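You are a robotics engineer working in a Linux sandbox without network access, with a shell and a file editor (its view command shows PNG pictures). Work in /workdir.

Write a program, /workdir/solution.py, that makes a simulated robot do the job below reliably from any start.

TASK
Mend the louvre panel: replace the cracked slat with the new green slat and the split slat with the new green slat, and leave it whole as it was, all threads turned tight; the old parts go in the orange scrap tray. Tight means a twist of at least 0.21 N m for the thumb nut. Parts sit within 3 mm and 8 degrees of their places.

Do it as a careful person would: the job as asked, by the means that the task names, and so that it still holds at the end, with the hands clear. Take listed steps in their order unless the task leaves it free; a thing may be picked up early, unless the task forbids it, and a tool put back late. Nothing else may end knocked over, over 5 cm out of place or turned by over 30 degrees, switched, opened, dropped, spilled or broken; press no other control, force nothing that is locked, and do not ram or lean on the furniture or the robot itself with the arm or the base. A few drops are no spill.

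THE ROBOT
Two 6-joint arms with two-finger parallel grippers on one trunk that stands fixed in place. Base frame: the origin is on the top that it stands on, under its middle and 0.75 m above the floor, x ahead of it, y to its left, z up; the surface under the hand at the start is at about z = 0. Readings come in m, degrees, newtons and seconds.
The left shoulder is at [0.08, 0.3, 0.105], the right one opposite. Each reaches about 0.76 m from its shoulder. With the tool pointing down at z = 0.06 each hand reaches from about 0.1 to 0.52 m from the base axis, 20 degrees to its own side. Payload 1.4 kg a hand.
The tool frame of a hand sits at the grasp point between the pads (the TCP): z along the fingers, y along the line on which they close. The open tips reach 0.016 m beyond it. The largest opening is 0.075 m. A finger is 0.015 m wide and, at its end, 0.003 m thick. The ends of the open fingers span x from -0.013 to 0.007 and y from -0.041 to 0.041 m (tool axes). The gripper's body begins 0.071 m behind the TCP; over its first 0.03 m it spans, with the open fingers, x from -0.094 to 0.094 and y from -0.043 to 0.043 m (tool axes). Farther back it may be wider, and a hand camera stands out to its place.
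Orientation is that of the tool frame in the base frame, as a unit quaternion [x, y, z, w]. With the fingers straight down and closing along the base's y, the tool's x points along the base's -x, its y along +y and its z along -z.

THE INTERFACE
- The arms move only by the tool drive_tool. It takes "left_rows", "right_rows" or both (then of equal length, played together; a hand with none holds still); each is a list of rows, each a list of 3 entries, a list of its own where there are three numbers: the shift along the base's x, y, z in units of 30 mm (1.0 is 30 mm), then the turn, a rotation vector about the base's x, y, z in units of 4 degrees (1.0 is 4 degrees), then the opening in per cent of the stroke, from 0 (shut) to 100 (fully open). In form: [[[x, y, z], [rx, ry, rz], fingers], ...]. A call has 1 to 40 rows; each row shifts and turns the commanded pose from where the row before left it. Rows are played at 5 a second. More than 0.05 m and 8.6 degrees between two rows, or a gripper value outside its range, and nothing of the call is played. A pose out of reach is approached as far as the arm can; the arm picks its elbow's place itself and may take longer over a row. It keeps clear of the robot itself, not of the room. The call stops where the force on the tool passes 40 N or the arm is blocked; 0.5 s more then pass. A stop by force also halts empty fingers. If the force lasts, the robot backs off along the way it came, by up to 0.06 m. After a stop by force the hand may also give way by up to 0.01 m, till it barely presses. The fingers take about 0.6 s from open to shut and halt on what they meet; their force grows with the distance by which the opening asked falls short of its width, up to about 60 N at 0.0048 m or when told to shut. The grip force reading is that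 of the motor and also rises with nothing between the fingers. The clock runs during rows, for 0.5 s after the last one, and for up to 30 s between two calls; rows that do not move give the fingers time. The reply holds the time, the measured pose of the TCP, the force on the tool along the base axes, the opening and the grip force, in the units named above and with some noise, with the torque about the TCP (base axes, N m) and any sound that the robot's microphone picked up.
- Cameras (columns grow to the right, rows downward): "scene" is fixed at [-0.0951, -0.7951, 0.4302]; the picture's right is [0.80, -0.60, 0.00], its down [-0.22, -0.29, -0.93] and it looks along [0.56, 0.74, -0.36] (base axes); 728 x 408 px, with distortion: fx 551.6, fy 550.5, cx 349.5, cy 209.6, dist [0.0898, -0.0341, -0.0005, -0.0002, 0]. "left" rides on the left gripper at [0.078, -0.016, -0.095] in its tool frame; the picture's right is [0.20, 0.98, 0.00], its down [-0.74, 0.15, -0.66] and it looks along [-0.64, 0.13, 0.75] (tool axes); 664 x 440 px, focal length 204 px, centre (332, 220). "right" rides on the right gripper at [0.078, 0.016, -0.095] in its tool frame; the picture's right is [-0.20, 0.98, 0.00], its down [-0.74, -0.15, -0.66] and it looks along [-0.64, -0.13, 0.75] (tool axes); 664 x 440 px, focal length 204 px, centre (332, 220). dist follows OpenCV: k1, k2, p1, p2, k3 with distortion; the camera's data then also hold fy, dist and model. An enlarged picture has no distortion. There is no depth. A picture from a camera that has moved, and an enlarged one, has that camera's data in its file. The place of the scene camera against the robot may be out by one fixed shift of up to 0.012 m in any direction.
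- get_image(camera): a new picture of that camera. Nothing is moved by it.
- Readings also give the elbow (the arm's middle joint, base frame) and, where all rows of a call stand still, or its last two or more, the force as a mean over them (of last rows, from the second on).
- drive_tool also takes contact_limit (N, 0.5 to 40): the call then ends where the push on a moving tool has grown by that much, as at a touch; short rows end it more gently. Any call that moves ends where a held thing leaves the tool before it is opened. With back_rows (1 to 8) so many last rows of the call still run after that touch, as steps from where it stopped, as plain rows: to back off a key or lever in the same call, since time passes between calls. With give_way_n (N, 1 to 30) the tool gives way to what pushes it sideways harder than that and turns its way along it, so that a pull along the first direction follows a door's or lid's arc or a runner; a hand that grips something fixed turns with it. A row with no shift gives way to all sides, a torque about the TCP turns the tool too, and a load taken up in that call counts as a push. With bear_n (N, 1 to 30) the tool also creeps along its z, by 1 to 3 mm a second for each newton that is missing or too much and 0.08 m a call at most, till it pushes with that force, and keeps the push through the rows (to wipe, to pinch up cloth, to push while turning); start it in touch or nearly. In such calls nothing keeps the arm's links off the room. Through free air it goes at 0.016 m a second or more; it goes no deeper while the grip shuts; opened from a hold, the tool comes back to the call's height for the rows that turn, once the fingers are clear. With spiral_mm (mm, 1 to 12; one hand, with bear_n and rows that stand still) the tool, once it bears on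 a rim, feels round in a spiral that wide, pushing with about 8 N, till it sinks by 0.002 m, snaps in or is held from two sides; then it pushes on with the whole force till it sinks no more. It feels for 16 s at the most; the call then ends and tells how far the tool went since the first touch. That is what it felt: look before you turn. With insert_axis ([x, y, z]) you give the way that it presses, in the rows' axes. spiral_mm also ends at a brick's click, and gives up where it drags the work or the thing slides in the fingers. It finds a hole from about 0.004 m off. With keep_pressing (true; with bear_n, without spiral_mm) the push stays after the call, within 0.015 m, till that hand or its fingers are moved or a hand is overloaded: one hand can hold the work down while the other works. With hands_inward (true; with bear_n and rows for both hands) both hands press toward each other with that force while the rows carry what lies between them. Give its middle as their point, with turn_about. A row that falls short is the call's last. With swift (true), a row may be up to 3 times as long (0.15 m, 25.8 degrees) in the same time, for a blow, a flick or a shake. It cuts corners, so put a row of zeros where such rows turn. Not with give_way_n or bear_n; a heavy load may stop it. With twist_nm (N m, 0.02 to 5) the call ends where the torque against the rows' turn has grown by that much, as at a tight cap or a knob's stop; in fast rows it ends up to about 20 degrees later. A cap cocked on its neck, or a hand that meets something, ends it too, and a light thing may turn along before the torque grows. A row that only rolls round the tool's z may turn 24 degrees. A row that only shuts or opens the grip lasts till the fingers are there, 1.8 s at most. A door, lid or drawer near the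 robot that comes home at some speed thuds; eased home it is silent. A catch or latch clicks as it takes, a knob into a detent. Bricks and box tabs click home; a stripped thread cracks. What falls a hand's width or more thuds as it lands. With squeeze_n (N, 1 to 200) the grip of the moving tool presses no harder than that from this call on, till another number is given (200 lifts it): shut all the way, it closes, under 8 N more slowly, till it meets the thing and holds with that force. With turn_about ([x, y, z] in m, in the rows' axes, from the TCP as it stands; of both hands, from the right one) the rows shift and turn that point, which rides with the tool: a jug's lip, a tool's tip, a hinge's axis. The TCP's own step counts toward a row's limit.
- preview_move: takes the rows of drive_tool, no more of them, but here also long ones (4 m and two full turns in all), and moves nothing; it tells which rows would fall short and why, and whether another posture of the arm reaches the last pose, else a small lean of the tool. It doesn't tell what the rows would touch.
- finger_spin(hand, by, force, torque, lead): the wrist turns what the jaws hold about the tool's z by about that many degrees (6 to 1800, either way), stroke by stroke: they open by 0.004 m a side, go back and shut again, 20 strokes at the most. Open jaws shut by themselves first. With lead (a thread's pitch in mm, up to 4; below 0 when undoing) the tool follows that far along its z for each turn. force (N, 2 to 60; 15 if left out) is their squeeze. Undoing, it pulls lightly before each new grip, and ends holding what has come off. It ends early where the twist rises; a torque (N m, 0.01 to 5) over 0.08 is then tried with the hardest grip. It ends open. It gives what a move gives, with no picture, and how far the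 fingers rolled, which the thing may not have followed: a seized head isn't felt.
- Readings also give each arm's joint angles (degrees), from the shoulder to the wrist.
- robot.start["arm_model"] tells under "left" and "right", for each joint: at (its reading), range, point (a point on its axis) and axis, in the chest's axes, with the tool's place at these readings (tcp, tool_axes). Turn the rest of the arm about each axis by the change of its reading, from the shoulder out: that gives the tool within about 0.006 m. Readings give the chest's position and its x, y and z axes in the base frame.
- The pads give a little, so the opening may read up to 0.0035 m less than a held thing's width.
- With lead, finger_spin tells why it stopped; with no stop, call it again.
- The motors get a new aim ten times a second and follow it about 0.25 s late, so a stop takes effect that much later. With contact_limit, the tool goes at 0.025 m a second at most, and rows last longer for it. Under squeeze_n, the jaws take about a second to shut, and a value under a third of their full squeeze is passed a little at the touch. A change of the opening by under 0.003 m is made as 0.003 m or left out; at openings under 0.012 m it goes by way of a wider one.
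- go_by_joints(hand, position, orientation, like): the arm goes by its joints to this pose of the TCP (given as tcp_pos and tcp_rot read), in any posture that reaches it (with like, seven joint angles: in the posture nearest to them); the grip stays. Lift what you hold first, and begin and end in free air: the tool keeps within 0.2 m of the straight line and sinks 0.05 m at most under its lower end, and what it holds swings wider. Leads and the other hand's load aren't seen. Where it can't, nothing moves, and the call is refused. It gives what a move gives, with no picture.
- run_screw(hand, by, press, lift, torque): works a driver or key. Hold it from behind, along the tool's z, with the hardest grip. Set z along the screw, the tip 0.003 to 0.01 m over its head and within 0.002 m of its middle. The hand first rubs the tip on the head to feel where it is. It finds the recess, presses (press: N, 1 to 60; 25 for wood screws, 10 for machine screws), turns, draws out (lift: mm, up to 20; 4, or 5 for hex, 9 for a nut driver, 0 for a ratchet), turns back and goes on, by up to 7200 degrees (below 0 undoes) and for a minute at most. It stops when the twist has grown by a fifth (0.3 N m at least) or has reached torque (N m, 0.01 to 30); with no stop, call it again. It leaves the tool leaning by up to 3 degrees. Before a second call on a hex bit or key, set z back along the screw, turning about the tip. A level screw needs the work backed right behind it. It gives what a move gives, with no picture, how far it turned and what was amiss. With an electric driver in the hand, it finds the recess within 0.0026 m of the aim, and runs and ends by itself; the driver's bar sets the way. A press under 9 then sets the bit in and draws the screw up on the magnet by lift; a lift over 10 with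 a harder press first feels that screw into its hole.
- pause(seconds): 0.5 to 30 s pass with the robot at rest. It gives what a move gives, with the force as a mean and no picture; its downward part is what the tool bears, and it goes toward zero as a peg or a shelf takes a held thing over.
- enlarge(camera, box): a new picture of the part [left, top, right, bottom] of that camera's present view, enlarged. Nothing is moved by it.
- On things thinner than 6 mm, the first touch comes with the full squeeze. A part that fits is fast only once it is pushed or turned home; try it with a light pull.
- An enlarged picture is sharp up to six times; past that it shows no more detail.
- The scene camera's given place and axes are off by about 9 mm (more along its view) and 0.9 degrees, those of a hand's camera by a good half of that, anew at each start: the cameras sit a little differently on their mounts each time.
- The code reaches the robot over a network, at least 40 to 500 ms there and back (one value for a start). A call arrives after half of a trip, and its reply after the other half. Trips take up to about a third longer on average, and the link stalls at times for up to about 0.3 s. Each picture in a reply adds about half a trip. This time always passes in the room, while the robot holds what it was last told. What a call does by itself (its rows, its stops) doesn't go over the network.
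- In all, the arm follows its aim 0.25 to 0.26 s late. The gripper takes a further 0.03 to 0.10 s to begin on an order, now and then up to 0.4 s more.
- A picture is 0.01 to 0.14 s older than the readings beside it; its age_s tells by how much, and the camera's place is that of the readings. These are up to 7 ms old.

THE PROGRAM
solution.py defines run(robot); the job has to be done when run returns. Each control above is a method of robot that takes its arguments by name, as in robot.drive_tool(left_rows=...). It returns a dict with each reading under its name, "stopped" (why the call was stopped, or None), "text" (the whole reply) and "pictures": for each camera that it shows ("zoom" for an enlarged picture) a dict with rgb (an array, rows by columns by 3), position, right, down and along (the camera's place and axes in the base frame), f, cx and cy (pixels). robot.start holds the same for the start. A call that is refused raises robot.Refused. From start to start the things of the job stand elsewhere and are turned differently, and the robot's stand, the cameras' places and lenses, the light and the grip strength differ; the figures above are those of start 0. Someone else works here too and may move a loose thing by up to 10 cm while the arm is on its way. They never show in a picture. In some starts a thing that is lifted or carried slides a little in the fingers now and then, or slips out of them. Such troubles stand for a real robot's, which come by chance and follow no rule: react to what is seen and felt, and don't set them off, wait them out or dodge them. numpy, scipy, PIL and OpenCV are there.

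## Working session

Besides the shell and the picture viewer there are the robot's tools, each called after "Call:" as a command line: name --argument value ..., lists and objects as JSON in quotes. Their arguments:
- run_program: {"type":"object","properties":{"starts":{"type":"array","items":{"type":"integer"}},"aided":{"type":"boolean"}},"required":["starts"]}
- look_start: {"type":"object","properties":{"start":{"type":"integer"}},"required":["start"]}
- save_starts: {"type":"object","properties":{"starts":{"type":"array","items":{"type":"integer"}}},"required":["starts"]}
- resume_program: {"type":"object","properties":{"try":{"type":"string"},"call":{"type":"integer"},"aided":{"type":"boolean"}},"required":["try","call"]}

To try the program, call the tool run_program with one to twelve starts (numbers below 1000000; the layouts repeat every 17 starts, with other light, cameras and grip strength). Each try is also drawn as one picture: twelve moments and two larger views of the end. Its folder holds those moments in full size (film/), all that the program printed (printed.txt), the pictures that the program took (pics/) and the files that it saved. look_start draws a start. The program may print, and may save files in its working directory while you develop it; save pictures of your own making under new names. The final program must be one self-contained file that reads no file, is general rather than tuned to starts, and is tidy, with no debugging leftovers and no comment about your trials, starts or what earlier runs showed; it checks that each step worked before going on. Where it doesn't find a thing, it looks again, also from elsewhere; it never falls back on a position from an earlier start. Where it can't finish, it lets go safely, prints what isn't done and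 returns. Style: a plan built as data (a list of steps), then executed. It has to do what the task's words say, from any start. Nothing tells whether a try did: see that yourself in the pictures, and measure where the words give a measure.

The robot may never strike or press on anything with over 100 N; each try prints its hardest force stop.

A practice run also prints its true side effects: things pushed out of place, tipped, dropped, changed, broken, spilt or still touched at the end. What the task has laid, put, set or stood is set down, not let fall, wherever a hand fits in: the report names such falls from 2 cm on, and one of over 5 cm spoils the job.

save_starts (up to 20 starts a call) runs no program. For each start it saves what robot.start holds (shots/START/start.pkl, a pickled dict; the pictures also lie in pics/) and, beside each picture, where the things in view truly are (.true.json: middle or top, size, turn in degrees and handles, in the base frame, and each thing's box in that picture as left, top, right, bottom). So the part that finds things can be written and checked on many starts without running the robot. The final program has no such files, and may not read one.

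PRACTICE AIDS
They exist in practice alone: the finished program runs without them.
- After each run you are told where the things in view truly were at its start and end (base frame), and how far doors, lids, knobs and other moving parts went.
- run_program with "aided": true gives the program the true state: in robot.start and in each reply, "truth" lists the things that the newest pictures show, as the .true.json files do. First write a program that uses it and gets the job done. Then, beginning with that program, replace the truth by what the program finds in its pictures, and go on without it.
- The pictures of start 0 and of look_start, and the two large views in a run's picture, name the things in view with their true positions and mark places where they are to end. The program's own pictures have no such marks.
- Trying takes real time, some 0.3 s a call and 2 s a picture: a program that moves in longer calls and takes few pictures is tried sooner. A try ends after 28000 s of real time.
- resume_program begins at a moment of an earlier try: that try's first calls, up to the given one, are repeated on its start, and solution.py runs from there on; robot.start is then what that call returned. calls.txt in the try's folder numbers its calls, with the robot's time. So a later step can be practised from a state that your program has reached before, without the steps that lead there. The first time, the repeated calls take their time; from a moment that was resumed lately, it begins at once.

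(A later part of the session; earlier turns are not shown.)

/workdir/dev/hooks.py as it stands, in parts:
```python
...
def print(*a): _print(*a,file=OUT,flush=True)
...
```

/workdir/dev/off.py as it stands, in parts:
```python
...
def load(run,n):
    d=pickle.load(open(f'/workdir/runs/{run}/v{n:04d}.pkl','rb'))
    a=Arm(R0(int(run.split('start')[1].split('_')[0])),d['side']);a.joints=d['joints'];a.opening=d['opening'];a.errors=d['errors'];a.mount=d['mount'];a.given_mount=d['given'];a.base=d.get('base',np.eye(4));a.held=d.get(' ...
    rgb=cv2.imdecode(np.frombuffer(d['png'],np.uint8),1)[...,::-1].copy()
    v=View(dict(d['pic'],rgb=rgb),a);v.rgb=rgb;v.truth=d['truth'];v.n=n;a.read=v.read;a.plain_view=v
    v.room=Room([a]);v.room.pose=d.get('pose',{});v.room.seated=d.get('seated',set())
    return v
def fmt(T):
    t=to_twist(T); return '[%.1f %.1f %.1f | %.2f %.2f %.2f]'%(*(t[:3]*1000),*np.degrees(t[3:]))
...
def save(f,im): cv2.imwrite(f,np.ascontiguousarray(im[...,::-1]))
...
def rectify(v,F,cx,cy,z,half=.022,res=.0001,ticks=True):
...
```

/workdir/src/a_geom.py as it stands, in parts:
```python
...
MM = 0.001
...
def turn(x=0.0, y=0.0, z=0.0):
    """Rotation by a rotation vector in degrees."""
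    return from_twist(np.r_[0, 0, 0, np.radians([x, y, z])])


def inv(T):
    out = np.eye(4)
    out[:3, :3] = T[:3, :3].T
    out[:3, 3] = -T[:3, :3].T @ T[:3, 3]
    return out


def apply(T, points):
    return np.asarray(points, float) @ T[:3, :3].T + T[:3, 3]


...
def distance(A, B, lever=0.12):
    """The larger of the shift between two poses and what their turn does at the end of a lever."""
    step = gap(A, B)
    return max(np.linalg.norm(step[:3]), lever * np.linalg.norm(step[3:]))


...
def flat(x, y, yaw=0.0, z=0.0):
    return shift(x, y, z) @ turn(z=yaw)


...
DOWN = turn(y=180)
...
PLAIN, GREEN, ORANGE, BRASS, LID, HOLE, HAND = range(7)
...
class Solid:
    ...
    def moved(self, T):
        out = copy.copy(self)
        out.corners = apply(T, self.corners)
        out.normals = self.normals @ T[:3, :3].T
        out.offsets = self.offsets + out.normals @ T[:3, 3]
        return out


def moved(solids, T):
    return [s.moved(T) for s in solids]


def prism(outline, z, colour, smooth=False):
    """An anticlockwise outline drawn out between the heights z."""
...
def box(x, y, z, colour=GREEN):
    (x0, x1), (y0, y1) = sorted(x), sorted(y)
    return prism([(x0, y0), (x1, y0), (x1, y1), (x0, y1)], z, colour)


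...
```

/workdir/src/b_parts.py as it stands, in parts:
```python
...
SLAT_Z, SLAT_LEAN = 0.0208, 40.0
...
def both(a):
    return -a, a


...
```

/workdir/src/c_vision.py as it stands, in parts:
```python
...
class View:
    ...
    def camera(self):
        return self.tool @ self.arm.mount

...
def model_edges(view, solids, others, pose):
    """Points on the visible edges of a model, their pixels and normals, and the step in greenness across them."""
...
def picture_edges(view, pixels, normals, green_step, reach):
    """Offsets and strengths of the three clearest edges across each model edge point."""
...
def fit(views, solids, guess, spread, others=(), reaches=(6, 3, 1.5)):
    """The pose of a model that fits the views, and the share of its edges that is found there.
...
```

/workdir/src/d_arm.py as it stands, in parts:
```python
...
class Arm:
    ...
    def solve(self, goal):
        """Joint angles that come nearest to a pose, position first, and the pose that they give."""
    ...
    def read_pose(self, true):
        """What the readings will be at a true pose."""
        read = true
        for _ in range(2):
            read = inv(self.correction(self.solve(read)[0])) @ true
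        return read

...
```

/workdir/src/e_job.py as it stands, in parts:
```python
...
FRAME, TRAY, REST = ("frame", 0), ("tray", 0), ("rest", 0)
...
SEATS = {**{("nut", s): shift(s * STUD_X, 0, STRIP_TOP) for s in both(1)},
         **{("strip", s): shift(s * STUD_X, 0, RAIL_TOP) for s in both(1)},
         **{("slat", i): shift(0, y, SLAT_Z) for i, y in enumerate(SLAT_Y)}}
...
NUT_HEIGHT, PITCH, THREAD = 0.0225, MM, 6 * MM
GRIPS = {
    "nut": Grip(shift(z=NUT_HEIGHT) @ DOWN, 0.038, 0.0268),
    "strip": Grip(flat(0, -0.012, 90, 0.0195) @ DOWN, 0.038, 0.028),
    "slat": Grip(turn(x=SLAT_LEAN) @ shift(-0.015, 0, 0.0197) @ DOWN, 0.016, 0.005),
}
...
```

View /workdir/tmp/a.png

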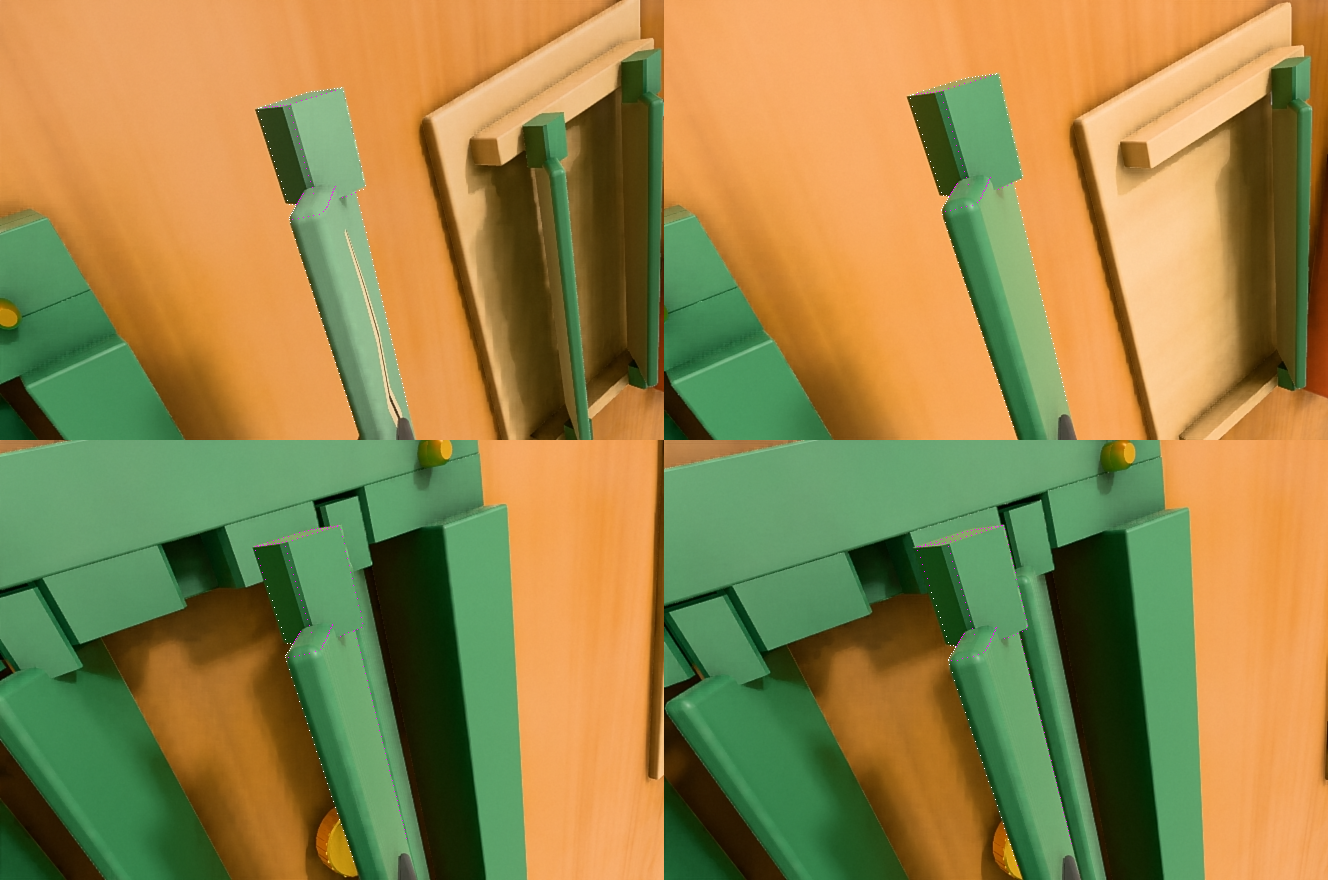

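```bash
cd /workdir && cat > dev/t13.py <<'E'
exec(open('dev/off.py').read())
def slat(tw=5.5,th=5.5,te=86,pw=22,pt=3,pl=73.5,r=1.5):
    a=np.radians([15,45,75]); c=[(pw-r+r*np.cos(t),pt-r+r*np.sin(t)) for t in np.radians([0,45,90])]
    half=np.array(c+[(-x,y) for x,y in c[::-1]])*MM
    plate=prism(np.r_[half,-half],both(pl*MM),GREEN,smooth=True)
    return [plate.moved(turn(x=SLAT_LEAN)@turn(y=90))]+[box((s*.071,s*te*MM),both(tw*MM),both(th*MM)) for s in both(1)]
V=[load(r,n) for r,n in (('013_start2',332),('013_start7',289),('013_start7',419),('013_start2',418),('013_start7',370),('013_start7',503))]
def resid(v,S,pose):
    pts,px,nr,g=model_edges(v,S,[],pose)
    off,st=picture_edges(v,px,nr,g,4)
    k=(st[:,0]>.3)
    return np.sqrt(np.mean(np.minimum(off[k,0]**2,4))),k.sum()
nominal=inv(GRIPS['slat'].tool)
for kw in (dict(tw=5.3,th=5.3,pw=21.7,pt=2.9,pl=73.3,r=1.3),{},dict(r=2),dict(r=1),dict(pl=73),dict(pl=74),dict(te=86.5),dict(te=85.5),dict(pw=22.5),dict(tw=5.7,th=5.7),dict(tw=6,th=6)):
    S=moved(slat(**kw),nominal); print(kw)
    for v in V:
        pose,share=fit([v],S,v.tool,(5,1,4,.5,2,.5))
        pose,share=fit([v],S,pose,(5,1,4,.5,2,.5))
        print('   ',v.n,fmt(v.arm.in_hand@GRIPS['slat'].tool),fmt(inv(v.tool)@pose),'%.2f px n=%d'%resid(v,S,pose))
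E
python3 dev/t13.py
```

```text
{'tw': 5.3, 'th': 5.3, 'pw': 21.7, 'pt': 2.9, 'pl': 73.3, 'r': 1.3}
    332 [0.5 0.0 0.1 | -0.00 0.02 0.00] [0.3 0.7 -3.3 | 0.86 -0.00 0.31] 0.97 px n=180
    289 [0.7 0.0 0.3 | -0.00 0.08 -0.00] [0.2 0.7 -3.9 | 0.63 0.51 -0.02] 1.01 px n=142
    419 [-1.0 0.0 0.5 | -0.00 -0.17 -0.00] [-1.3 0.7 -3.3 | 0.50 -0.23 -0.10] 1.07 px n=141
    418 [-0.0 -0.4 -0.6 | 0.16 -0.08 0.58] [1.8 0.4 -6.0 | 0.64 0.31 0.29] 1.01 px n=194
    370 [0.1 -0.3 -0.4 | -0.23 -0.22 0.45] [2.0 0.5 -5.4 | 0.76 -0.67 0.04] 1.18 px n=158
    503 [-0.1 -0.2 -0.1 | -0.10 -0.09 0.32] [0.7 0.4 -4.0 | 0.45 0.11 -0.02] 1.04 px n=164
{}
    332 [0.5 0.0 0.1 | -0.00 0.02 0.00] [0.0 0.6 -1.9 | 1.13 0.67 0.23] 0.80 px n=180
    289 [0.7 0.0 0.3 | -0.00 0.08 -0.00] [-0.3 0.0 0.4 | 0.70 1.43 0.28] 0.95 px n=138
    419 [-1.0 0.0 0.5 | -0.00 -0.17 -0.00] [-2.0 -0.0 1.3 | 0.52 0.94 0.21] 0.98 px n=138
    418 [-0.0 -0.4 -0.6 | 0.16 -0.08 0.58] [1.6 0.5 -5.1 | 0.98 0.78 0.17] 0.84 px n=197
    370 [0.1 -0.3 -0.4 | -0.23 -0.22 0.45] [1.6 -0.0 -2.1 | 0.82 -0.17 0.17] 1.11 px n=153
    503 [-0.1 -0.2 -0.1 | -0.10 -0.09 0.32] [0.2 -0.1 -0.7 | 0.67 0.81 0.20] 1.05 px n=159
{'r': 2}
    332 [0.5 0.0 0.1 | -0.00 0.02 0.00] [0.0 0.5 -2.2 | 0.91 0.74 0.28] 0.81 px n=179
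    289 [0.7 0.0 0.3 | -0.00 0.08 -0.00] [-0.4 -0.1 0.5 | 0.53 1.56 0.32] 1.01 px n=141
    419 [-1.0 0.0 0.5 | -0.00 -0.17 -0.00] [-2.0 -0.1 1.3 | 0.35 1.00 0.25] 1.01 px n=138
    418 [-0.0 -0.4 -0.6 | 0.16 -0.08 0.58] [1.6 0.4 -5.3 | 0.70 0.69 0.18] 0.84 px n=196
    370 [0.1 -0.3 -0.4 | -0.23 -0.22 0.45] [1.5 -0.1 -1.8 | 0.55 0.22 0.19] 1.13 px n=157
    503 [-0.1 -0.2 -0.1 | -0.10 -0.09 0.32] [0.2 -0.1 -0.9 | 0.32 0.77 0.12] 1.06 px n=163
{'r': 1}
    332 [0.5 0.0 0.1 | -0.00 0.02 0.00] [0.0 0.7 -1.8 | 1.37 0.59 0.19] 0.77 px n=178
    289 [0.7 0.0 0.3 | -0.00 0.08 -0.00] [-0.3 0.1 0.3 | 0.88 1.28 0.24] 0.95 px n=141
    419 [-1.0 0.0 0.5 | -0.00 -0.17 -0.00] [-2.0 0.1 1.2 | 0.69 0.77 0.15] 0.96 px n=139
    418 [-0.0 -0.4 -0.6 | 0.16 -0.08 0.58] [1.6 0.6 -4.9 | 1.22 0.74 0.13] 0.82 px n=195
    370 [0.1 -0.3 -0.4 | -0.23 -0.22 0.45] [1.7 0.1 -2.4 | 1.01 -0.42 0.12] 1.11 px n=152
    503 [-0.1 -0.2 -0.1 | -0.10 -0.09 0.32] [0.3 -0.1 -0.8 | 0.88 0.69 0.19] 1.02 px n=159
{'pl': 73}
    332 [0.5 0.0 0.1 | -0.00 0.02 0.00] [0.2 0.6 -2.0 | 1.05 -0.02 0.10] 0.76 px n=181
    289 [0.7 0.0 0.3 | -0.00 0.08 -0.00] [-0.1 0.2 -0.2 | 0.52 0.86 0.07] 0.85 px n=140
    419 [-1.0 0.0 0.5 | -0.00 -0.17 -0.00] [-1.8 0.1 0.6 | 0.37 0.18 -0.02] 0.88 px n=139
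    418 [-0.0 -0.4 -0.6 | 0.16 -0.08 0.58] [1.8 0.4 -5.3 | 0.89 0.11 0.05] 0.89 px n=198
    370 [0.1 -0.3 -0.4 | -0.23 -0.22 0.45] [1.7 0.0 -2.3 | 0.75 -0.40 0.08] 1.01 px n=157
    503 [-0.1 -0.2 -0.1 | -0.10 -0.09 0.32] [0.4 0.0 -1.3 | 0.54 0.22 0.02] 0.88 px n=160
{'pl': 74}
    332 [0.5 0.0 0.1 | -0.00 0.02 0.00] [0.1 0.6 -2.0 | 1.12 0.48 0.20] 0.92 px n=175
    289 [0.7 0.0 0.3 | -0.00 0.08 -0.00] [-0.2 0.1 -0.1 | 0.63 0.99 0.15] 1.02 px n=133
    419 [-1.0 0.0 0.5 | -0.00 -0.17 -0.00] [-1.8 0.1 0.7 | 0.46 0.40 0.06] 1.02 px n=133
    418 [-0.0 -0.4 -0.6 | 0.16 -0.08 0.58] [1.6 0.5 -5.2 | 0.97 0.66 0.15] 0.97 px n=195
    370 [0.1 -0.3 -0.4 | -0.23 -0.22 0.45] [1.8 0.1 -2.8 | 0.79 -0.75 0.05] 1.15 px n=147
    503 [-0.1 -0.2 -0.1 | -0.10 -0.09 0.32] [0.6 0.0 -1.7 | 0.64 -0.12 0.04] 1.04 px n=151
{'te': 86.5}
    332 [0.5 0.0 0.1 | -0.00 0.02 0.00] [-0.3 0.4 -1.7 | 0.97 -0.02 0.15] 0.88 px n=181
    289 [0.7 0.0 0.3 | -0.00 0.08 -0.00] [-0.5 0.2 -0.6 | 0.58 0.58 0.05] 1.04 px n=141
    419 [-1.0 0.0 0.5 | -0.00 -0.17 -0.00] [-2.2 0.2 0.4 | 0.40 0.06 -0.02] 1.06 px n=141
    418 [-0.0 -0.4 -0.6 | 0.16 -0.08 0.58] [1.1 -0.1 -3.4 | 0.51 0.43 0.26] 0.99 px n=195
    370 [0.1 -0.3 -0.4 | -0.23 -0.22 0.45] [1.3 0.1 -2.5 | 0.75 -0.62 0.07] 1.14 px n=158
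    503 [-0.1 -0.2 -0.1 | -0.10 -0.09 0.32] [-0.0 -0.0 -1.0 | 0.43 0.13 0.00] 1.06 px n=163
{'te': 85.5}
    332 [0.5 0.0 0.1 | -0.00 0.02 0.00] [0.3 0.8 -2.6 | 1.31 1.34 0.39] 0.95 px n=181
    289 [0.7 0.0 0.3 | -0.00 0.08 -0.00] [0.0 0.2 -0.8 | 0.78 2.08 0.37] 1.11 px n=140
    419 [-1.0 0.0 0.5 | -0.00 -0.17 -0.00] [-1.7 0.1 0.3 | 0.60 1.55 0.29] 1.11 px n=139
    418 [-0.0 -0.4 -0.6 | 0.16 -0.08 0.58] [2.1 0.9 -6.5 | 1.22 0.91 0.22] 1.00 px n=196
    370 [0.1 -0.3 -0.4 | -0.23 -0.22 0.45] [1.8 0.1 -2.9 | 0.87 0.68 0.27] 1.33 px n=155
    503 [-0.1 -0.2 -0.1 | -0.10 -0.09 0.32] [0.9 0.3 -3.6 | 0.65 0.58 0.15] 1.26 px n=159
{'pw': 22.5}
    332 [0.5 0.0 0.1 | -0.00 0.02 0.00] [0.0 0.7 -1.8 | 1.37 0.63 0.20] 0.77 px n=179
    289 [0.7 0.0 0.3 | -0.00 0.08 -0.00] [-0.3 0.1 0.3 | 0.86 1.36 0.23] 0.93 px n=139
    419 [-1.0 0.0 0.5 | -0.00 -0.17 -0.00] [-2.0 0.1 1.3 | 0.68 0.82 0.16] 0.97 px n=139
    418 [-0.0 -0.4 -0.6 | 0.16 -0.08 0.58] [1.6 0.6 -4.9 | 1.23 0.78 0.14] 0.84 px n=197
    370 [0.1 -0.3 -0.4 | -0.23 -0.22 0.45] [1.5 -0.0 -1.8 | 1.02 0.07 0.21] 1.07 px n=156
    503 [-0.1 -0.2 -0.1 | -0.10 -0.09 0.32] [0.2 -0.1 -0.6 | 0.87 0.87 0.20] 1.05 px n=159
{'tw': 5.7, 'th': 5.7}
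    332 [0.5 0.0 0.1 | -0.00 0.02 0.00] [-0.2 -0.1 0.4 | 0.70 0.79 0.31] 0.90 px n=175
    289 [0.7 0.0 0.3 | -0.00 0.08 -0.00] [-0.6 -0.4 2.5 | 0.29 1.78 0.38] 1.05 px n=137
    419 [-1.0 0.0 0.5 | -0.00 -0.17 -0.00] [-2.3 -0.4 3.4 | 0.13 1.14 0.29] 1.05 px n=135
    418 [-0.0 -0.4 -0.6 | 0.16 -0.08 0.58] [1.4 -0.1 -3.1 | 0.59 1.05 0.26] 0.96 px n=196
    370 [0.1 -0.3 -0.4 | -0.23 -0.22 0.45] [1.7 -0.2 -1.4 | 0.35 -0.53 0.15] 1.25 px n=157
    503 [-0.1 -0.2 -0.1 | -0.10 -0.09 0.32] [0.4 -0.2 -0.7 | 0.19 0.14 0.18] 1.17 px n=160
{'tw': 6, 'th': 6}
    332 [0.5 0.0 0.1 | -0.00 0.02 0.00] [-0.3 -1.6 5.8 | -0.39 0.04 0.19] 0.75 px n=159
    289 [0.7 0.0 0.3 | -0.00 0.08 -0.00] [-0.1 -0.2 1.1 | 0.17 0.50 0.24] 1.37 px n=137
    419 [-1.0 0.0 0.5 | -0.00 -0.17 -0.00] [-1.8 -0.2 2.4 | 0.02 -0.34 -0.02] 1.36 px n=138
    418 [-0.0 -0.4 -0.6 | 0.16 -0.08 0.58] [1.4 -1.1 0.4 | -0.16 0.40 0.12] 1.00 px n=178
    370 [0.1 -0.3 -0.4 | -0.23 -0.22 0.45] [1.9 -0.3 -1.8 | -0.05 -1.13 0.42] 1.17 px n=129
    503 [-0.1 -0.2 -0.1 | -0.10 -0.09 0.32] [0.5 -0.4 -0.6 | -0.36 -0.30 0.43] 1.16 px n=152
```

```bash
cd /workdir && python3 - <<'E'
exec(open('dev/off.py').read())
ims=[]
for run,n,y in (('013_start2',423,.06),('013_start2',451,.06),('013_start7',375,.06),('013_start7',509,-.06)):
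    v=load(run,n); F=v.room.pose[FRAME]
    a=np.hstack([rectify(v,F,-.082,y+d,.027,half=.02,res=.0001) for d in (.04,0,-.04)])
    ims.append(a[80:330])
save('tmp/a.png',np.vstack(ims))
E
```

```text
(no output)
```

View /workdir/tmp/a.png

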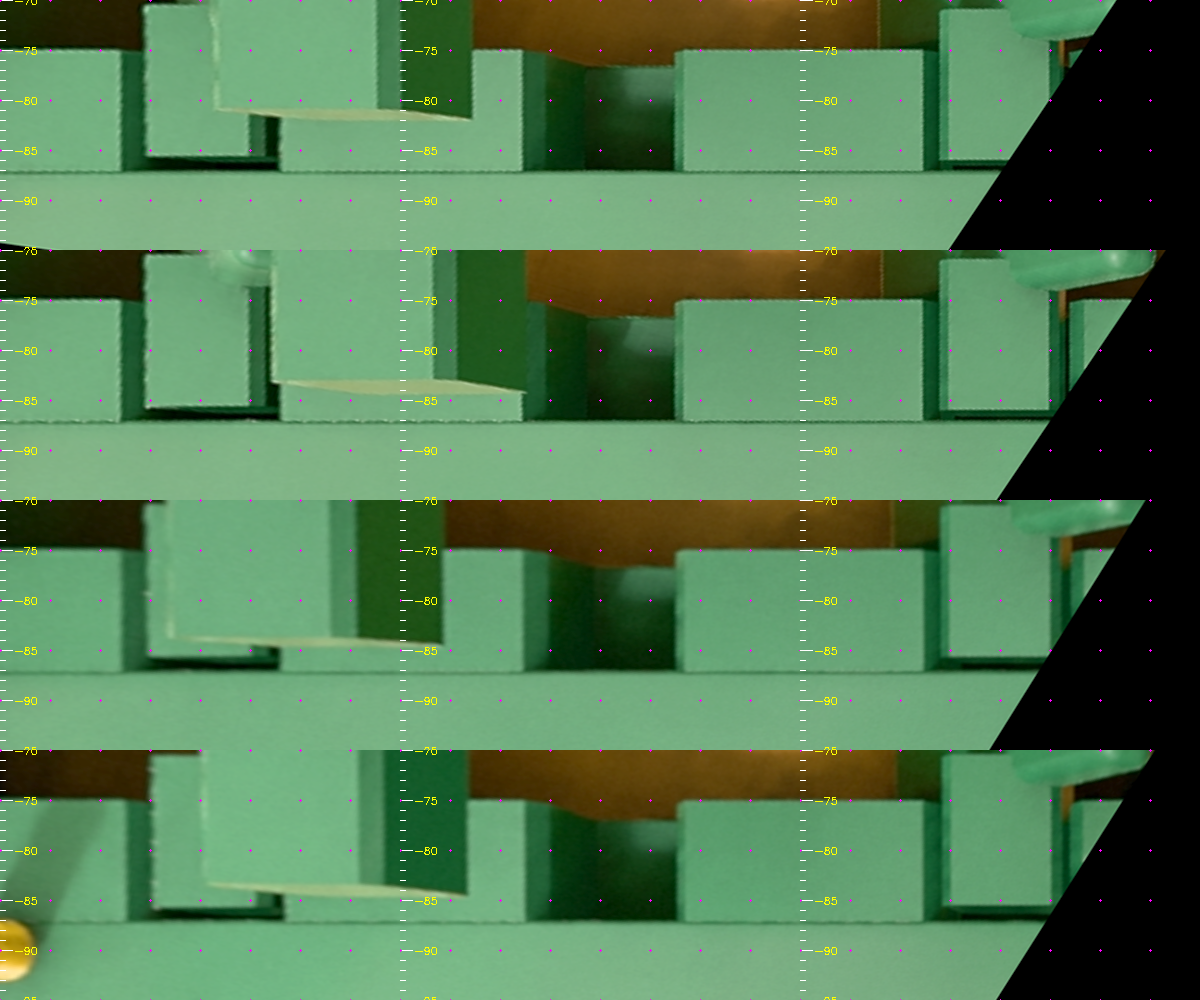

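```bash
cd /workdir && python3 - <<'E'
exec(open('dev/off.py').read())
ims=[]
for run,n,y in (('013_start2',423,.06),('013_start7',509,-.06)):
    v=load(run,n); F=v.room.pose[FRAME]
    print(apply(inv(F),v.camera[:3,3])*1000-[0,y*1000,0])
    a=np.hstack([rectify(v,F,-.082,y,z,half=.014,res=.00004) for z in (.027,.015)])
    ims.append(np.uint8(np.clip((a[100:560]/255.)**.6*300-20,0,255)))
save('tmp/a.png',np.vstack(ims))
E
ls runs; ls runs/*/pics | grep -c zoom
```

```text
[-93.1593 -52.1176 166.2957]
[-96.6578 -61.5326 157.6468]
002_start5
003_start5
004_start0
004_start5
005_start5
006_start5
007_start5
008_start5
009_start5
010_start0
010_start1
010_start10
011_start11
011_start13
011_start14
011_start2
011_start3
011_start4
011_start6
011_start7
011_start8
011_start9
012_start13
012_start2
012_start7
012_start9
013_start12
013_start15
013_start2
013_start7
350
```

View /workdir/tmp/a.png

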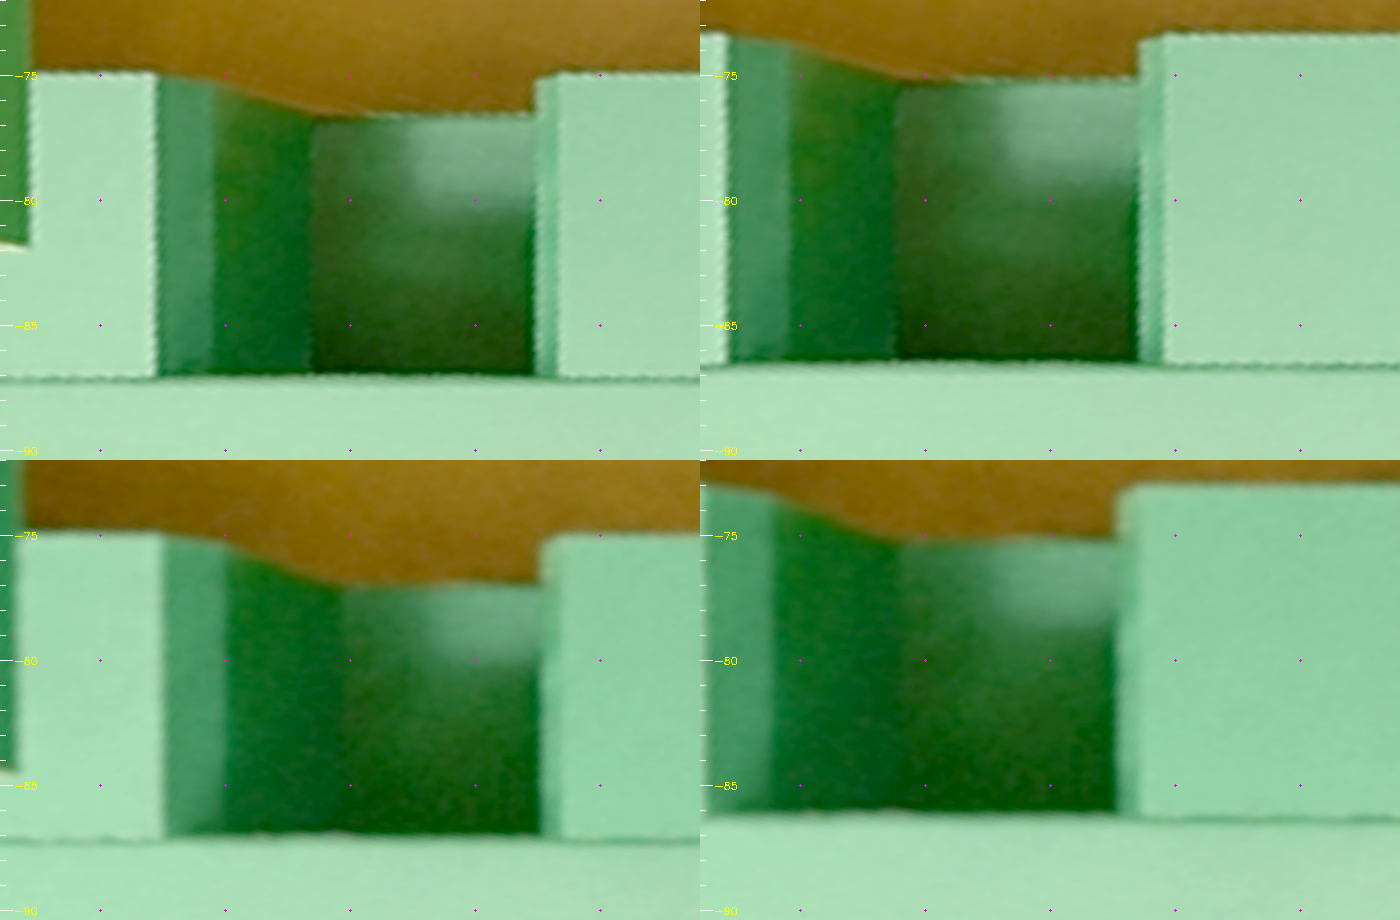

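```bash
cd /workdir && sed -n '/=== step 16/,$p' runs/013_start7/out.txt | cut -c1-200; awk -F'[# ]' '$2>=655' runs/013_start7/log.txt | cut -c1-200
```

```text
=== step 16 put on the far nut: call 633, clock 940, real 1147
   fit [639] 3 [160.2 60.1 6.6 | 0.61 0.08 49.99] moved [-0.6 -0.8 6.6 | 0.57 -0.18 0.00] 1.00
   fit [642] 3 [160.2 60.2 6.3 | 0.29 -0.09 49.99] moved [0.1 0.0 6.3 | 0.22 -0.20 0.00] 0.96
DEV gripped [0.1 -0.6 -0.0 | -0.03 -0.01 -0.02] 0.0261
   fit [654] 3 [159.6 59.2 63.9 | 75.99 -163.09 0.43] moved [1.4 0.0 0.1 | -0.05 -0.33 0.02] 0.89
DEV in hand [0.1 0.0 -0.0 | -0.00 -0.01 -0.00] -> [1.4 0.0 0.1 | -0.05 -0.34 0.02] 0.89
   fit [658] 52 [327.6 -155.8 1.2 | 0.55 -0.15 -6.68] moved [0.8 -1.4 1.2 | 0.56 -0.12 -0.08] 0.50
   fit [661] 52 [328.4 -156.6 0.4 | 0.04 -0.37 -6.57] moved [4.3 1.4 0.4 | 0.07 -0.37 1.43] 0.87
   fit [664] 52 [328.0 -156.8 1.3 | 0.54 -0.12 -6.88] moved [-0.4 -0.3 1.3 | 0.55 -0.09 -0.30] 0.69
   fit [666] 3 [418.6 -165.8 90.5 | 118.56 -133.29 1.83] moved [-0.1 0.0 1.8 | -0.24 1.75 -0.01] 0.40
DEV in hand [1.4 0.0 0.1 | -0.05 -0.34 0.02] -> [1.3 0.1 1.8 | -0.29 1.41 0.01] 0.40
   fit [669] 52 [327.9 -156.2 1.0 | 0.61 -0.16 -6.87] moved [-0.1 0.6 1.0 | 0.62 -0.12 0.01] 0.62
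DEV seat [-0.3 -0.1 13.0 | -0.01 0.26 89.87] [-0.2 -0.4 -0.6] [ 0.01  0.02 -0.02]
DEV seat [0.0 0.2 8.5 | 0.05 -0.38 90.29] [ 2.  -0.7  1.3] [0.04 0.16 0.01]
DEV seat [0.3 -0.2 8.4 | -0.34 -0.42 90.04] [0.4 1.1 2.8] [ 0.06  0.25 -0.02]
DEV seat [0.3 -0.1 8.3 | -0.45 -0.68 90.21] [1.7 0.6 4. ] [-0.03  0.14  0.02]
DEV seat [-0.0 -0.1 7.7 | -0.58 -0.43 90.13] [1.  1.5 4.6] [-0.04  0.14  0.04]
DEV seat [0.4 -0.7 7.2 | -0.70 -0.57 89.88] [-0.1  0.5  5.6] [ 0.08 -0.04  0.04]
=== step 17 run down the far nut: call 687, clock 1019, real 1270
   fit [691] 55 [327.6 -156.0 1.5 | 0.73 0.75 -6.72] moved [-0.3 0.2 1.5 | 0.68 0.79 0.15] 0.50
   fit [694] 55 [328.7 -156.6 0.9 | 0.02 -0.50 -6.47] moved [6.8 0.6 0.9 | 0.06 -0.50 1.53] 0.61
   fit [697] 55 [327.8 -155.6 1.6 | 0.76 0.75 -6.69] moved [-1.0 0.9 1.6 | 0.71 0.80 -0.22] 0.51
   fit [702] 55 [325.2 -152.2 0.5 | 0.64 -1.18 -4.73] moved [-2.9 3.1 0.5 | 0.70 -1.14 1.96] 0.53
DEV [([0.153, -0.019, 0.007], 147.0, 0), ([0.417, -0.165, 0.05], 24.0, 0)]
   fit [712] 55 [328.7 -151.0 1.9 | 0.58 0.64 -5.07] moved [3.4 1.5 1.9 | 0.55 0.66 -0.34] 0.73
DEV [([0.153, -0.019, 0.007], 147.0, 0), ([0.411, -0.164, 0.049], -127.0, 0)]
   fit [721] 55 [330.0 -150.0 1.0 | 0.44 -0.14 -3.88] moved [1.2 1.1 1.0 | 0.45 -0.12 1.19] 0.38
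DEV [([0.153, -0.019, 0.007], 147.0, 0), ([0.417, -0.161, 0.047], 64.0, 0)]
   fit [732] 55 [333.0 -149.8 1.2 | 0.27 0.12 -3.99] moved [3.0 0.5 1.2 | 0.26 0.13 -0.10] 0.37
DEV [([0.153, -0.019, 0.007], 147.0, 0), ([0.417, -0.16, 0.046], -116.0, 0)]
#655 t=964.9 right n=3 {} pos [162.4  54.8 113.6] F [-0.2, -0.3, -1.0] T [0.02, 0.01, 0.0] open 26.1 grip 50 
#656 t=968.5 right n=15 {} pos [ 411.7 -169.6  112.2] F [-1.5, 0.2, -0.4] T [0.0, 0.0, -0.03] open 26.1 grip 50 
#657 t=969.6 right n=2 {} pos [ 414.6 -167.1   97.4] F [0.1, -0.3, 0.2] T [-0.01, 0.02, 0.04] open 26.1 grip 50 
#659 t=971.2 right n=2 {} pos [ 413.2 -167.8  111.2] F [-1.4, -1.2, -1.3] T [0.0, 0.0, 0.01] open 26.1 grip 50 
#660 t=974.2 right n=12 {} pos [ 245.5 -159.4  187.9] F [1.2, -0.4, -1.0] T [0.02, -0.01, 0.01] open 26.1 grip 50 
#662 t=978.2 right n=12 {} pos [ 414.1 -168.4  115.4] F [-2.8, -1.4, -1.1] T [-0.01, -0.05, -0.01] open 26.1 grip 50 
#663 t=979.3 right n=2 {} pos [ 416.8 -169.8   94.4] F [1.3, 0.9, 0.0] T [-0.02, 0.03, -0.01] open 26.1 grip 50 
#667 t=981.5 right n=2 {} pos [ 415.1 -171.8   87.2] F [-0.1, 0.6, -0.6] T [0.01, 0.02, -0.03] open 26.1 grip 50 
#668 t=982.5 right n=2 {} pos [ 414.  -171.3   88.8] F [0.6, 0.1, -0.8] T [0.0, -0.01, 0.0] open 26.1 grip 50 
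#670 t=984.3 right n=3 {} pos [ 415.1 -170.2   87.4] F [0.4, 0.1, 0.1] T [0.02, 0.02, 0.01] open 26.1 grip 50 
#671 t=985.3 right n=2 {} pos [ 414.4 -170.3   83.4] F [0.1, 1.2, 0.5] T [0.0, 0.01, 0.0] open 26.1 grip 50 
#672 t=986.6 right n=3 {} pos [ 415.3 -170.3   78.6] F [1.9, 0.0, 1.2] T [-0.01, 0.03, 0.01] open 26.1 grip 50 
#673 t=987.7 right n=2 {} pos [ 415.6 -169.9   77.8] F [-0.1, 0.8, 0.7] T [0.01, -0.01, 0.01] open 26.1 grip 50 
#674 t=988.8 right n=2 {} pos [ 414.6 -170.2   75.8] F [-0.2, -0.4, -0.6] T [0.01, 0.02, -0.02] open 26.1 grip 50 
#675 t=989.9 right n=2 {} pos [ 414.5 -170.6   72.6] F [0.7, -0.3, 0.6] T [0.0, 0.01, 0.03] open 26.1 grip 50 
#676 t=991.0 right n=2 {} pos [ 415.  -170.7   71.2] F [1.8, 0.4, 1.6] T [-0.03, 0.09, 0.0] open 26.1 grip 50 
#677 t=992.0 right n=2 {} pos [ 414.8 -170.    71.2] F [2.0, -0.7, 1.3] T [0.04, 0.16, 0.01] open 26.1 grip 50 
#678 t=997.0 right n=21 {} pos [ 414.9 -170.4   71.2] F [-0.7, 0.2, 1.7] T [-0.01, 0.06, 0.0] open 26.1 grip 50 
#679 t=998.0 right n=2 {} pos [ 414.9 -170.4   71.1] F [0.4, 1.1, 2.8] T [0.06, 0.25, -0.02] open 26.1 grip 50 
#680 t=1002.9 right n=21 {} pos [ 414.8 -170.3   71. ] F [1.7, 0.6, 4.0] T [-0.03, 0.14, 0.02] open 26.1 grip 50 
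#681 t=1007.8 right n=21 {} pos [ 414.8 -170.    70.7] F [-0.1, 0.5, 1.2] T [0.04, 0.01, 0.01] open 26.1 grip 50 
#682 t=1008.8 right n=2 {} pos [ 414.6 -170.2   70.5] F [1.0, 1.5, 4.6] T [-0.04, 0.14, 0.04] open 26.1 grip 51 
#683 t=1013.7 right n=21 {} pos [ 415.  -171.1   70. ] F [0.2, -0.4, 2.7] T [0.0, -0.06, 0.01] open 26.1 grip 50 
#684 t=1014.8 right n=2 {} pos [ 414.9 -170.8   69.9] F [-0.1, 0.5, 5.6] T [0.08, -0.04, 0.04] open 26.1 grip 50 
#685 t=1015.6 right n=1 {} pos [ 414.9 -170.8   70. ] F [-0.1, -0.4, 4.4] T [0.04, -0.01, 0.0] open 26.1 grip 50 
#686 t=1016.9 right n=2 {} pos [ 414.9 -170.6   64.9] F [-0.6, 0.1, 0.8] T [0.01, 0.03, -0.01] open 38.1 grip 0 
#687 t=1019.4 right n=9 {'contact_limit': 9.0} pos [ 415.5 -171.    90.2] F [1.1, 0.0, -1.0] T [0.02, 0.0, -0.03] open 38.1 grip 0 
#688 t=1020.4 right n=2 {} pos [ 414.9 -170.7  110.1] F [-0.2, 0.9, -0.6] T [-0.03, 0.02, -0.01] open 38.1 grip 0 
#689 t=1022.5 right n=7 {} pos [ 415.  -167.2  114.6] F [-1.2, -1.6, -1.4] T [-0.01, 0.02, 0.02] open 38.1 grip 0 
#690 t=1023.6 right n=2 {} pos [ 412.7 -170.9   92.2] F [1.1, 0.5, 0.5] T [-0.01, 0.0, -0.01] open 38.1 grip 0 
#692 t=1025.2 right n=2 {} pos [ 414.1 -170.5  110.7] F [-0.7, 0.1, -0.7] T [0.02, 0.02, 0.01] open 38.1 grip 0 
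#693 t=1029.5 right n=18 {} pos [ 246.4 -162.3  189.5] F [0.6, 0.2, 1.0] T [0.01, -0.01, 0.0] open 38.1 grip 0 
#695 t=1034.7 right n=18 {} pos [ 411.2 -167.3  113.4] F [0.1, -0.8, -0.2] T [0.02, 0.03, 0.02] open 38.1 grip 0 
#696 t=1035.8 right n=2 {} pos [ 415.8 -168.9   95.1] F [2.3, 2.1, 1.2] T [-0.03, 0.06, -0.03] open 38.1 grip 0 
#698 t=1038.4 right n=7 {} pos [ 416.9 -170.6   66.8] F [-0.1, -0.7, 0.4] T [0.01, 0.01, 0.03] open 38.1 grip 0 
#699 t=1039.4 right n=2 {} pos [ 413.9 -170.2   65.9] F [-1.3, -0.6, -0.9] T [0.0, 0.02, 0.04] open 38.1 grip 0 
#700 t=1040.5 right n=2 {} pos [ 414.4 -169.8   65.8] F [0.9, 0.2, -0.4] T [-0.01, -0.02, 0.05] open 38.1 grip 0 
#701 t=1046.0 right n=22 {'swift': True} pos [ 418.4 -168.4   64.1] F [1.3, 1.0, -0.5] T [0.0, -0.04, -0.03] open 37.8 grip 0 
#703 t=1048.1 right n=4 {} pos [ 412.4 -162.    67.6] F [1.2, 1.0, -0.1] T [0.0, -0.01, -0.01] open 37.8 grip 0 
#704 t=1049.1 right n=2 {} pos [ 411.1 -160.9   69.4] F [0.8, 0.6, -0.9] T [0.02, 0.0, -0.03] open 38.1 grip 0 
#705 t=1050.2 right n=2 {} pos [ 411.1 -161.6   70.2] F [1.6, 0.6, -1.5] T [0.02, 0.01, -0.01] open 38.1 grip 0 
#706 t=1055.8 right n=22 {'swift': True} pos [ 407.8 -165.    68.6] F [0.3, 0.2, -0.2] T [-0.02, -0.01, 0.0] open 38.1 grip 0 
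#707 t=1056.8 right n=2 {} pos [ 407.9 -163.5   68.7] F [-0.2, -0.6, -0.4] T [-0.04, -0.01, 0.01] open 38.1 grip 0 
#708 t=1057.9 right n=2 {} pos [ 410.2 -162.8   69.4] F [-0.7, -0.4, 0.3] T [0.01, -0.02, 0.02] open 38.1 grip 0 
#709 t=1063.8 right n=22 {'swift': True} pos [ 410.8 -162.2   65.5] F [0.9, -0.4, 0.8] T [-0.02, -0.02, 0.02] open 38.1 grip 0 
#710 t=1064.9 right n=2 {} pos [ 410.3 -162.4   67.9] F [0.8, -0.4, 0.2] T [0.02, 0.02, 0.0] open 38.1 grip 0 
#711 t=1070.5 right n=22 {'swift': True} pos [ 409.7 -161.5   68.7] F [-0.2, 0.1, -1.0] T [0.01, -0.01, -0.03] open 38.1 grip 0 
#713 t=1072.2 right n=3 {} pos [ 415.5 -160.8   67.1] F [-2.1, -1.4, -0.7] T [0.01, -0.02, 0.01] open 38.1 grip 0 
#714 t=1073.3 right n=2 {} pos [ 416.9 -162.4   65.7] F [-0.4, 0.4, 0.0] T [0.02, 0.02, -0.02] open 38.1 grip 0 
#715 t=1078.8 right n=22 {'swift': True} pos [ 418.1 -163.5   62.7] F [-0.3, -0.6, -0.7] T [0.03, 0.03, 0.01] open 38.1 grip 0 
#716 t=1079.9 right n=2 {} pos [ 416.8 -161.4   64. ] F [0.9, 0.4, 0.8] T [0.02, 0.02, -0.02] open 38.1 grip 0 
#717 t=1081.0 right n=2 {} pos [ 415.9 -161.8   65.1] F [0.6, -0.2, -0.2] T [-0.01, -0.03, 0.03] open 38.1 grip 0 
#718 t=1086.5 right n=22 {'swift': True} pos [ 416.5 -162.1   65.8] F [2.1, 0.8, 1.3] T [0.0, 0.02, -0.01] open 38.1 grip 0 
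#719 t=1087.7 right n=2 {} pos [ 416.1 -161.3   65.2] F [-0.1, -0.3, 0.0] T [0.03, 0.01, -0.01] open 38.1 grip 0 
#720 t=1093.2 right n=22 {'swift': True} pos [ 417.5 -162.7   65.3] F [-0.1, 0.2, -0.7] T [-0.03, 0.0, 0.01] open 38.1 grip 0 
#722 t=1094.8 right n=2 {} pos [ 414.9 -158.3   63.8] F [0.4, 0.0, 0.4] T [-0.02, -0.01, -0.03] open 38.1 grip 0 
#723 t=1095.9 right n=2 {} pos [ 415.6 -157.8   65.1] F [1.0, 0.8, -0.5] T [0.01, 0.02, 0.01] open 38.1 grip 0 
#724 t=1096.9 right n=2 {} pos [ 416.1 -158.3   64.4] F [-0.3, -0.7, -0.4] T [0.01, 0.01, 0.0] open 38.1 grip 0 
#725 t=1102.3 right n=22 {'swift': True} pos [ 416.5 -158.8   64.2] F [0.2, 0.2, 1.1] T [0.02, -0.06, -0.04] open 38.4 grip 0 
#726 t=1103.4 right n=2 {} pos [ 416.4 -158.8   64.2] F [1.0, -0.3, -0.1] T [0.03, 0.01, -0.03] open 38.4 grip 0 
#727 t=1108.9 right n=22 {'swift': True} pos [ 417.6 -159.    64.2] F [3.0, 1.0, 0.9] T [0.01, 0.03, 0.01] open 38.1 grip 0 
#728 t=1110.0 right n=2 {} pos [ 417.1 -158.8   64.8] F [0.1, -0.6, -0.4] T [-0.05, -0.06, 0.01] open 38.1 grip 0 
#729 t=1111.0 right n=2 {} pos [ 416.9 -158.6   64.8] F [-0.3, -0.1, 0.0] T [0.03, -0.04, 0.0] open 38.1 grip 0 
#730 t=1112.2 right n=2 {} pos [ 416.4 -158.    62.4] F [0.4, 0.4, -0.2] T [0.02, 0.01, 0.03] open 38.1 grip 0 
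#731 t=1117.5 right n=22 {'swift': True} pos [ 416.3 -159.2   61.2] F [1.3, -0.1, 0.7] T [-0.02, 0.01, 0.03] open 38.4 grip 0 
#733 t=1119.1 right n=2 {} pos [ 417.6 -159.1   63.5] F [-2.2, -0.2, -1.5] T [0.04, -0.06, -0.03] open 38.4 grip 0 
#734 t=1120.2 right n=2 {} pos [ 419.7 -156.9   64.2] F [-0.3, 0.1, -0.2] T [0.0, 0.04, 0.02] open 38.4 grip 0 
#735 t=1121.3 right n=2 {} pos [ 420.  -157.5   62. ] F [-0.3, 0.6, -0.4] T [-0.05, 0.0, -0.01] open 38.4 grip 0 
#736 t=1122.6 right n=2 {} pos [ 420.5 -157.5   62. ] F [0.0, 0.8, 1.3] T [0.02, 0.02, 0.02] open 26.7 grip 50 
```

```bash
cd /workdir && python3 - <<'E'
exec(open('dev/off.py').read())
v=load('013_start7',732); a=v.arm; F=v.room.pose[FRAME]
print(np.degrees(a.limits), np.degrees(a.errors).round(2))
for side in (1,-1):
  for yaw in range(-90,181,15):
    T=F@SEATS['nut',side]@flat(0,0,yaw,NUT_HEIGHT)@DOWN
    r=a.read_pose(T); j,got=a.solve(r); print(side,yaw,np.degrees(j).round(0),fmt(r@inv(DOWN)),round(distance(r,got)*1000,1))
E
grep -rn "finger_spin" dev/*.py | cut -c1-200; grep -l finger_spin runs/*/calls.txt; for f in $(grep -l finger_spin runs/*/calls.txt); do grep -h -A3 finger_spin $(dirname $f)/printed.txt | cut -c1-300 | head -20; done
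```

```text
[[-148.  173.]
 [ -88.  118.]
 [   2.  175.]
 [ -88.   88.]
 [   2.  178.]
 [-118.  118.]] [-0.02  0.79 -0.92 -0.51 -0.62  3.05 -0.15  0.14  0.13  0.11  0.21 -0.02]
1 -90 [  49.   45.  109.   87.  177. -117.] [417.9 -156.9 61.6 | -3.54 -0.15 -93.37] 204.0
1 -75 [  49.   45.  109.   87.  177. -117.] [417.9 -156.8 61.5 | -3.41 0.29 -78.37] 216.2
1 -60 [  49.   45.  110.   87.  177. -117.] [418.0 -156.7 61.4 | -3.25 0.69 -63.38] 230.7
1 -45 [  50.   45.  110.   87.  177. -117.] [418.0 -156.7 61.3 | -3.07 1.07 -48.38] 247.0
1 -30 [17. 32. 78. 70. 90. 47.] [413.1 -161.5 62.2 | -0.40 0.18 -30.80] 0.0
1 -15 [18. 34. 75. 72. 90. 34.] [413.8 -161.9 62.5 | -0.38 0.21 -15.79] 0.0
1 0 [19. 35. 73. 72. 90. 20.] [414.5 -162.0 62.7 | -0.36 0.24 -0.78] 0.0
1 15 [21. 36. 72. 73. 90.  6.] [415.2 -162.1 62.9 | -0.34 0.26 14.23] 0.0
1 30 [22. 36. 71. 73. 90. -7.] [415.9 -162.0 63.0 | -0.32 0.29 29.24] 0.0
1 45 [ 24.  35.  72.  73.  90. -21.] [416.5 -161.7 63.1 | -0.30 0.32 44.25] 0.0
1 60 [ 25.  34.  74.  72.  90. -34.] [416.9 -161.4 63.0 | -0.28 0.35 59.26] 0.1
1 75 [ 26.  32.  77.  71.  90. -48.] [417.2 -160.9 63.0 | -0.25 0.38 74.27] 0.0
1 90 [ 27.  30.  80.  70.  90. -62.] [417.3 -160.4 62.8 | -0.22 0.41 89.28] 0.0
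1 105 [ 28.  28.  84.  68.  90. -76.] [417.3 -159.8 62.6 | -0.18 0.45 104.29] 0.0
1 120 [ 28.  25.  88.  67.  90. -91.] [417.0 -159.3 62.4 | -0.13 0.49 119.29] 0.0
1 135 [  28.   23.   92.   66.   90. -106.] [416.6 -158.8 62.1 | -0.07 0.53 134.30] 0.0
1 150 [  28.   21.   94.   65.   92. -117.] [416.3 -158.5 61.9 | 0.09 0.64 149.30] 8.8
1 165 [  31.   22.   94.   66.   97. -117.] [416.5 -158.4 62.0 | 0.52 0.85 164.30] 37.2
1 180 [  33.   24.   93.   68.  103. -117.] [416.7 -158.3 62.2 | 1.12 0.94 179.27] 65.5
-1 -90 [  84.    8.  137.   70.  137. -117.] [239.1 -146.0 60.4 | -2.55 -1.09 -91.65] 158.6
-1 -75 [  87.   16.  139.   75.  147. -117.] [239.1 -146.0 60.5 | -2.89 -0.94 -77.21] 176.8
-1 -60 [  86.   33.  151.   87.  177. -117.] [238.8 -147.3 59.7 | -2.90 -1.51 -63.29] 189.0
-1 -45 [  88.   34.  152.   87.  177. -117.] [239.0 -146.5 60.5 | -2.95 -1.16 -48.32] 192.3
-1 -30 [ 31.  -3. 123.  61.  90.  62.] [234.2 -150.7 59.6 | -0.43 -0.05 -30.76] 0.0
-1 -15 [ 32.  -1. 121.  61.  90.  48.] [234.9 -151.1 59.9 | -0.43 -0.01 -15.75] 0.0
-1 0 [ 34.   1. 119.  61.  90.  35.] [235.6 -151.3 60.1 | -0.43 0.02 -0.74] 0.0
-1 15 [ 36.   2. 117.  61.  90.  22.] [236.3 -151.4 60.4 | -0.44 0.04 14.27] 0.0
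-1 30 [ 39.   3. 117.  61.  90.   9.] [237.1 -151.3 60.5 | -0.44 0.07 29.28] 0.0
-1 45 [ 41.   3. 116.  61.  90.  -3.] [237.8 -151.1 60.7 | -0.45 0.09 44.29] 0.0
-1 60 [ 43.   3. 117.  61.  90. -16.] [238.4 -150.7 60.7 | -0.47 0.12 59.30] 0.0
-1 75 [ 45.   2. 117.  61.  90. -29.] [238.9 -150.3 60.8 | -0.48 0.16 74.31] 0.0
-1 90 [ 48.   1. 119.  61.  90. -42.] [239.2 -149.7 60.7 | -0.50 0.20 89.32] 0.0
-1 105 [ 49.  -1. 121.  61.  90. -55.] [239.3 -149.2 60.6 | -0.51 0.26 104.33] 0.0
-1 120 [ 51.  -3. 123.  61.  90. -69.] [239.2 -148.6 60.4 | -0.51 0.32 119.34] 0.0
-1 135 [ 51.  -6. 125.  61.  90. -83.] [239.0 -148.1 60.2 | -0.50 0.40 134.35] 0.0
-1 150 [ 52.  -8. 127.  61.  90. -98.] [238.5 -147.7 59.9 | -0.48 0.49 149.36] 0.0
-1 165 [  51.  -11.  129.   62.   90. -113.] [237.9 -147.4 59.6 | -0.42 0.59 164.36] 0.0
-1 180 [  55.  -11.  131.   61.   96. -117.] [238.0 -147.2 59.7 | -0.15 1.01 179.36] 19.4
dev/dry.py:36:    def finger_spin(s,**k): s.tight=True; return s.reply('twist')
runs/005_start5/calls.txt
   #39 finger_spin fingers rolled: -360.0 | strokes: 5
clock: 112.1
left_tcp_pos: [0.3985, 0.2969, 0.1177]
left_tcp_rot: [0.0, 1.0, -0.002, -0.009]
--
   #42 finger_spin fingers rolled: -360.0 | strokes: 4
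clock: 182.9
left_tcp_pos: [0.3985, 0.2969, 0.1177]
left_tcp_rot: [0.0, 1.0, -0.002, -0.009]
--
   #45 finger_spin fingers rolled: -341.0 | strokes: 4
clock: 260.2
left_tcp_pos: [0.3985, 0.2969, 0.1177]
left_tcp_rot: [0.0, 1.0, -0.002, -0.009]
```

```bash
cd /workdir && python3 - <<'E'
import cv2,glob,numpy as np
ims=[]
for run,n in (('013_start2',101),('013_start7',642),('013_start7',654),('013_start7',666)):
    f=sorted(glob.glob(f'runs/{run}/f{n:04d}_*.jpg'))[0]; ims.append(cv2.resize(cv2.imread(f),(700,464),interpolation=cv2.INTER_AREA))
cv2.imwrite('tmp/a.png',np.vstack([np.hstack(ims[:2]),np.hstack(ims[2:])]))
E
```

```text
(no output)
```

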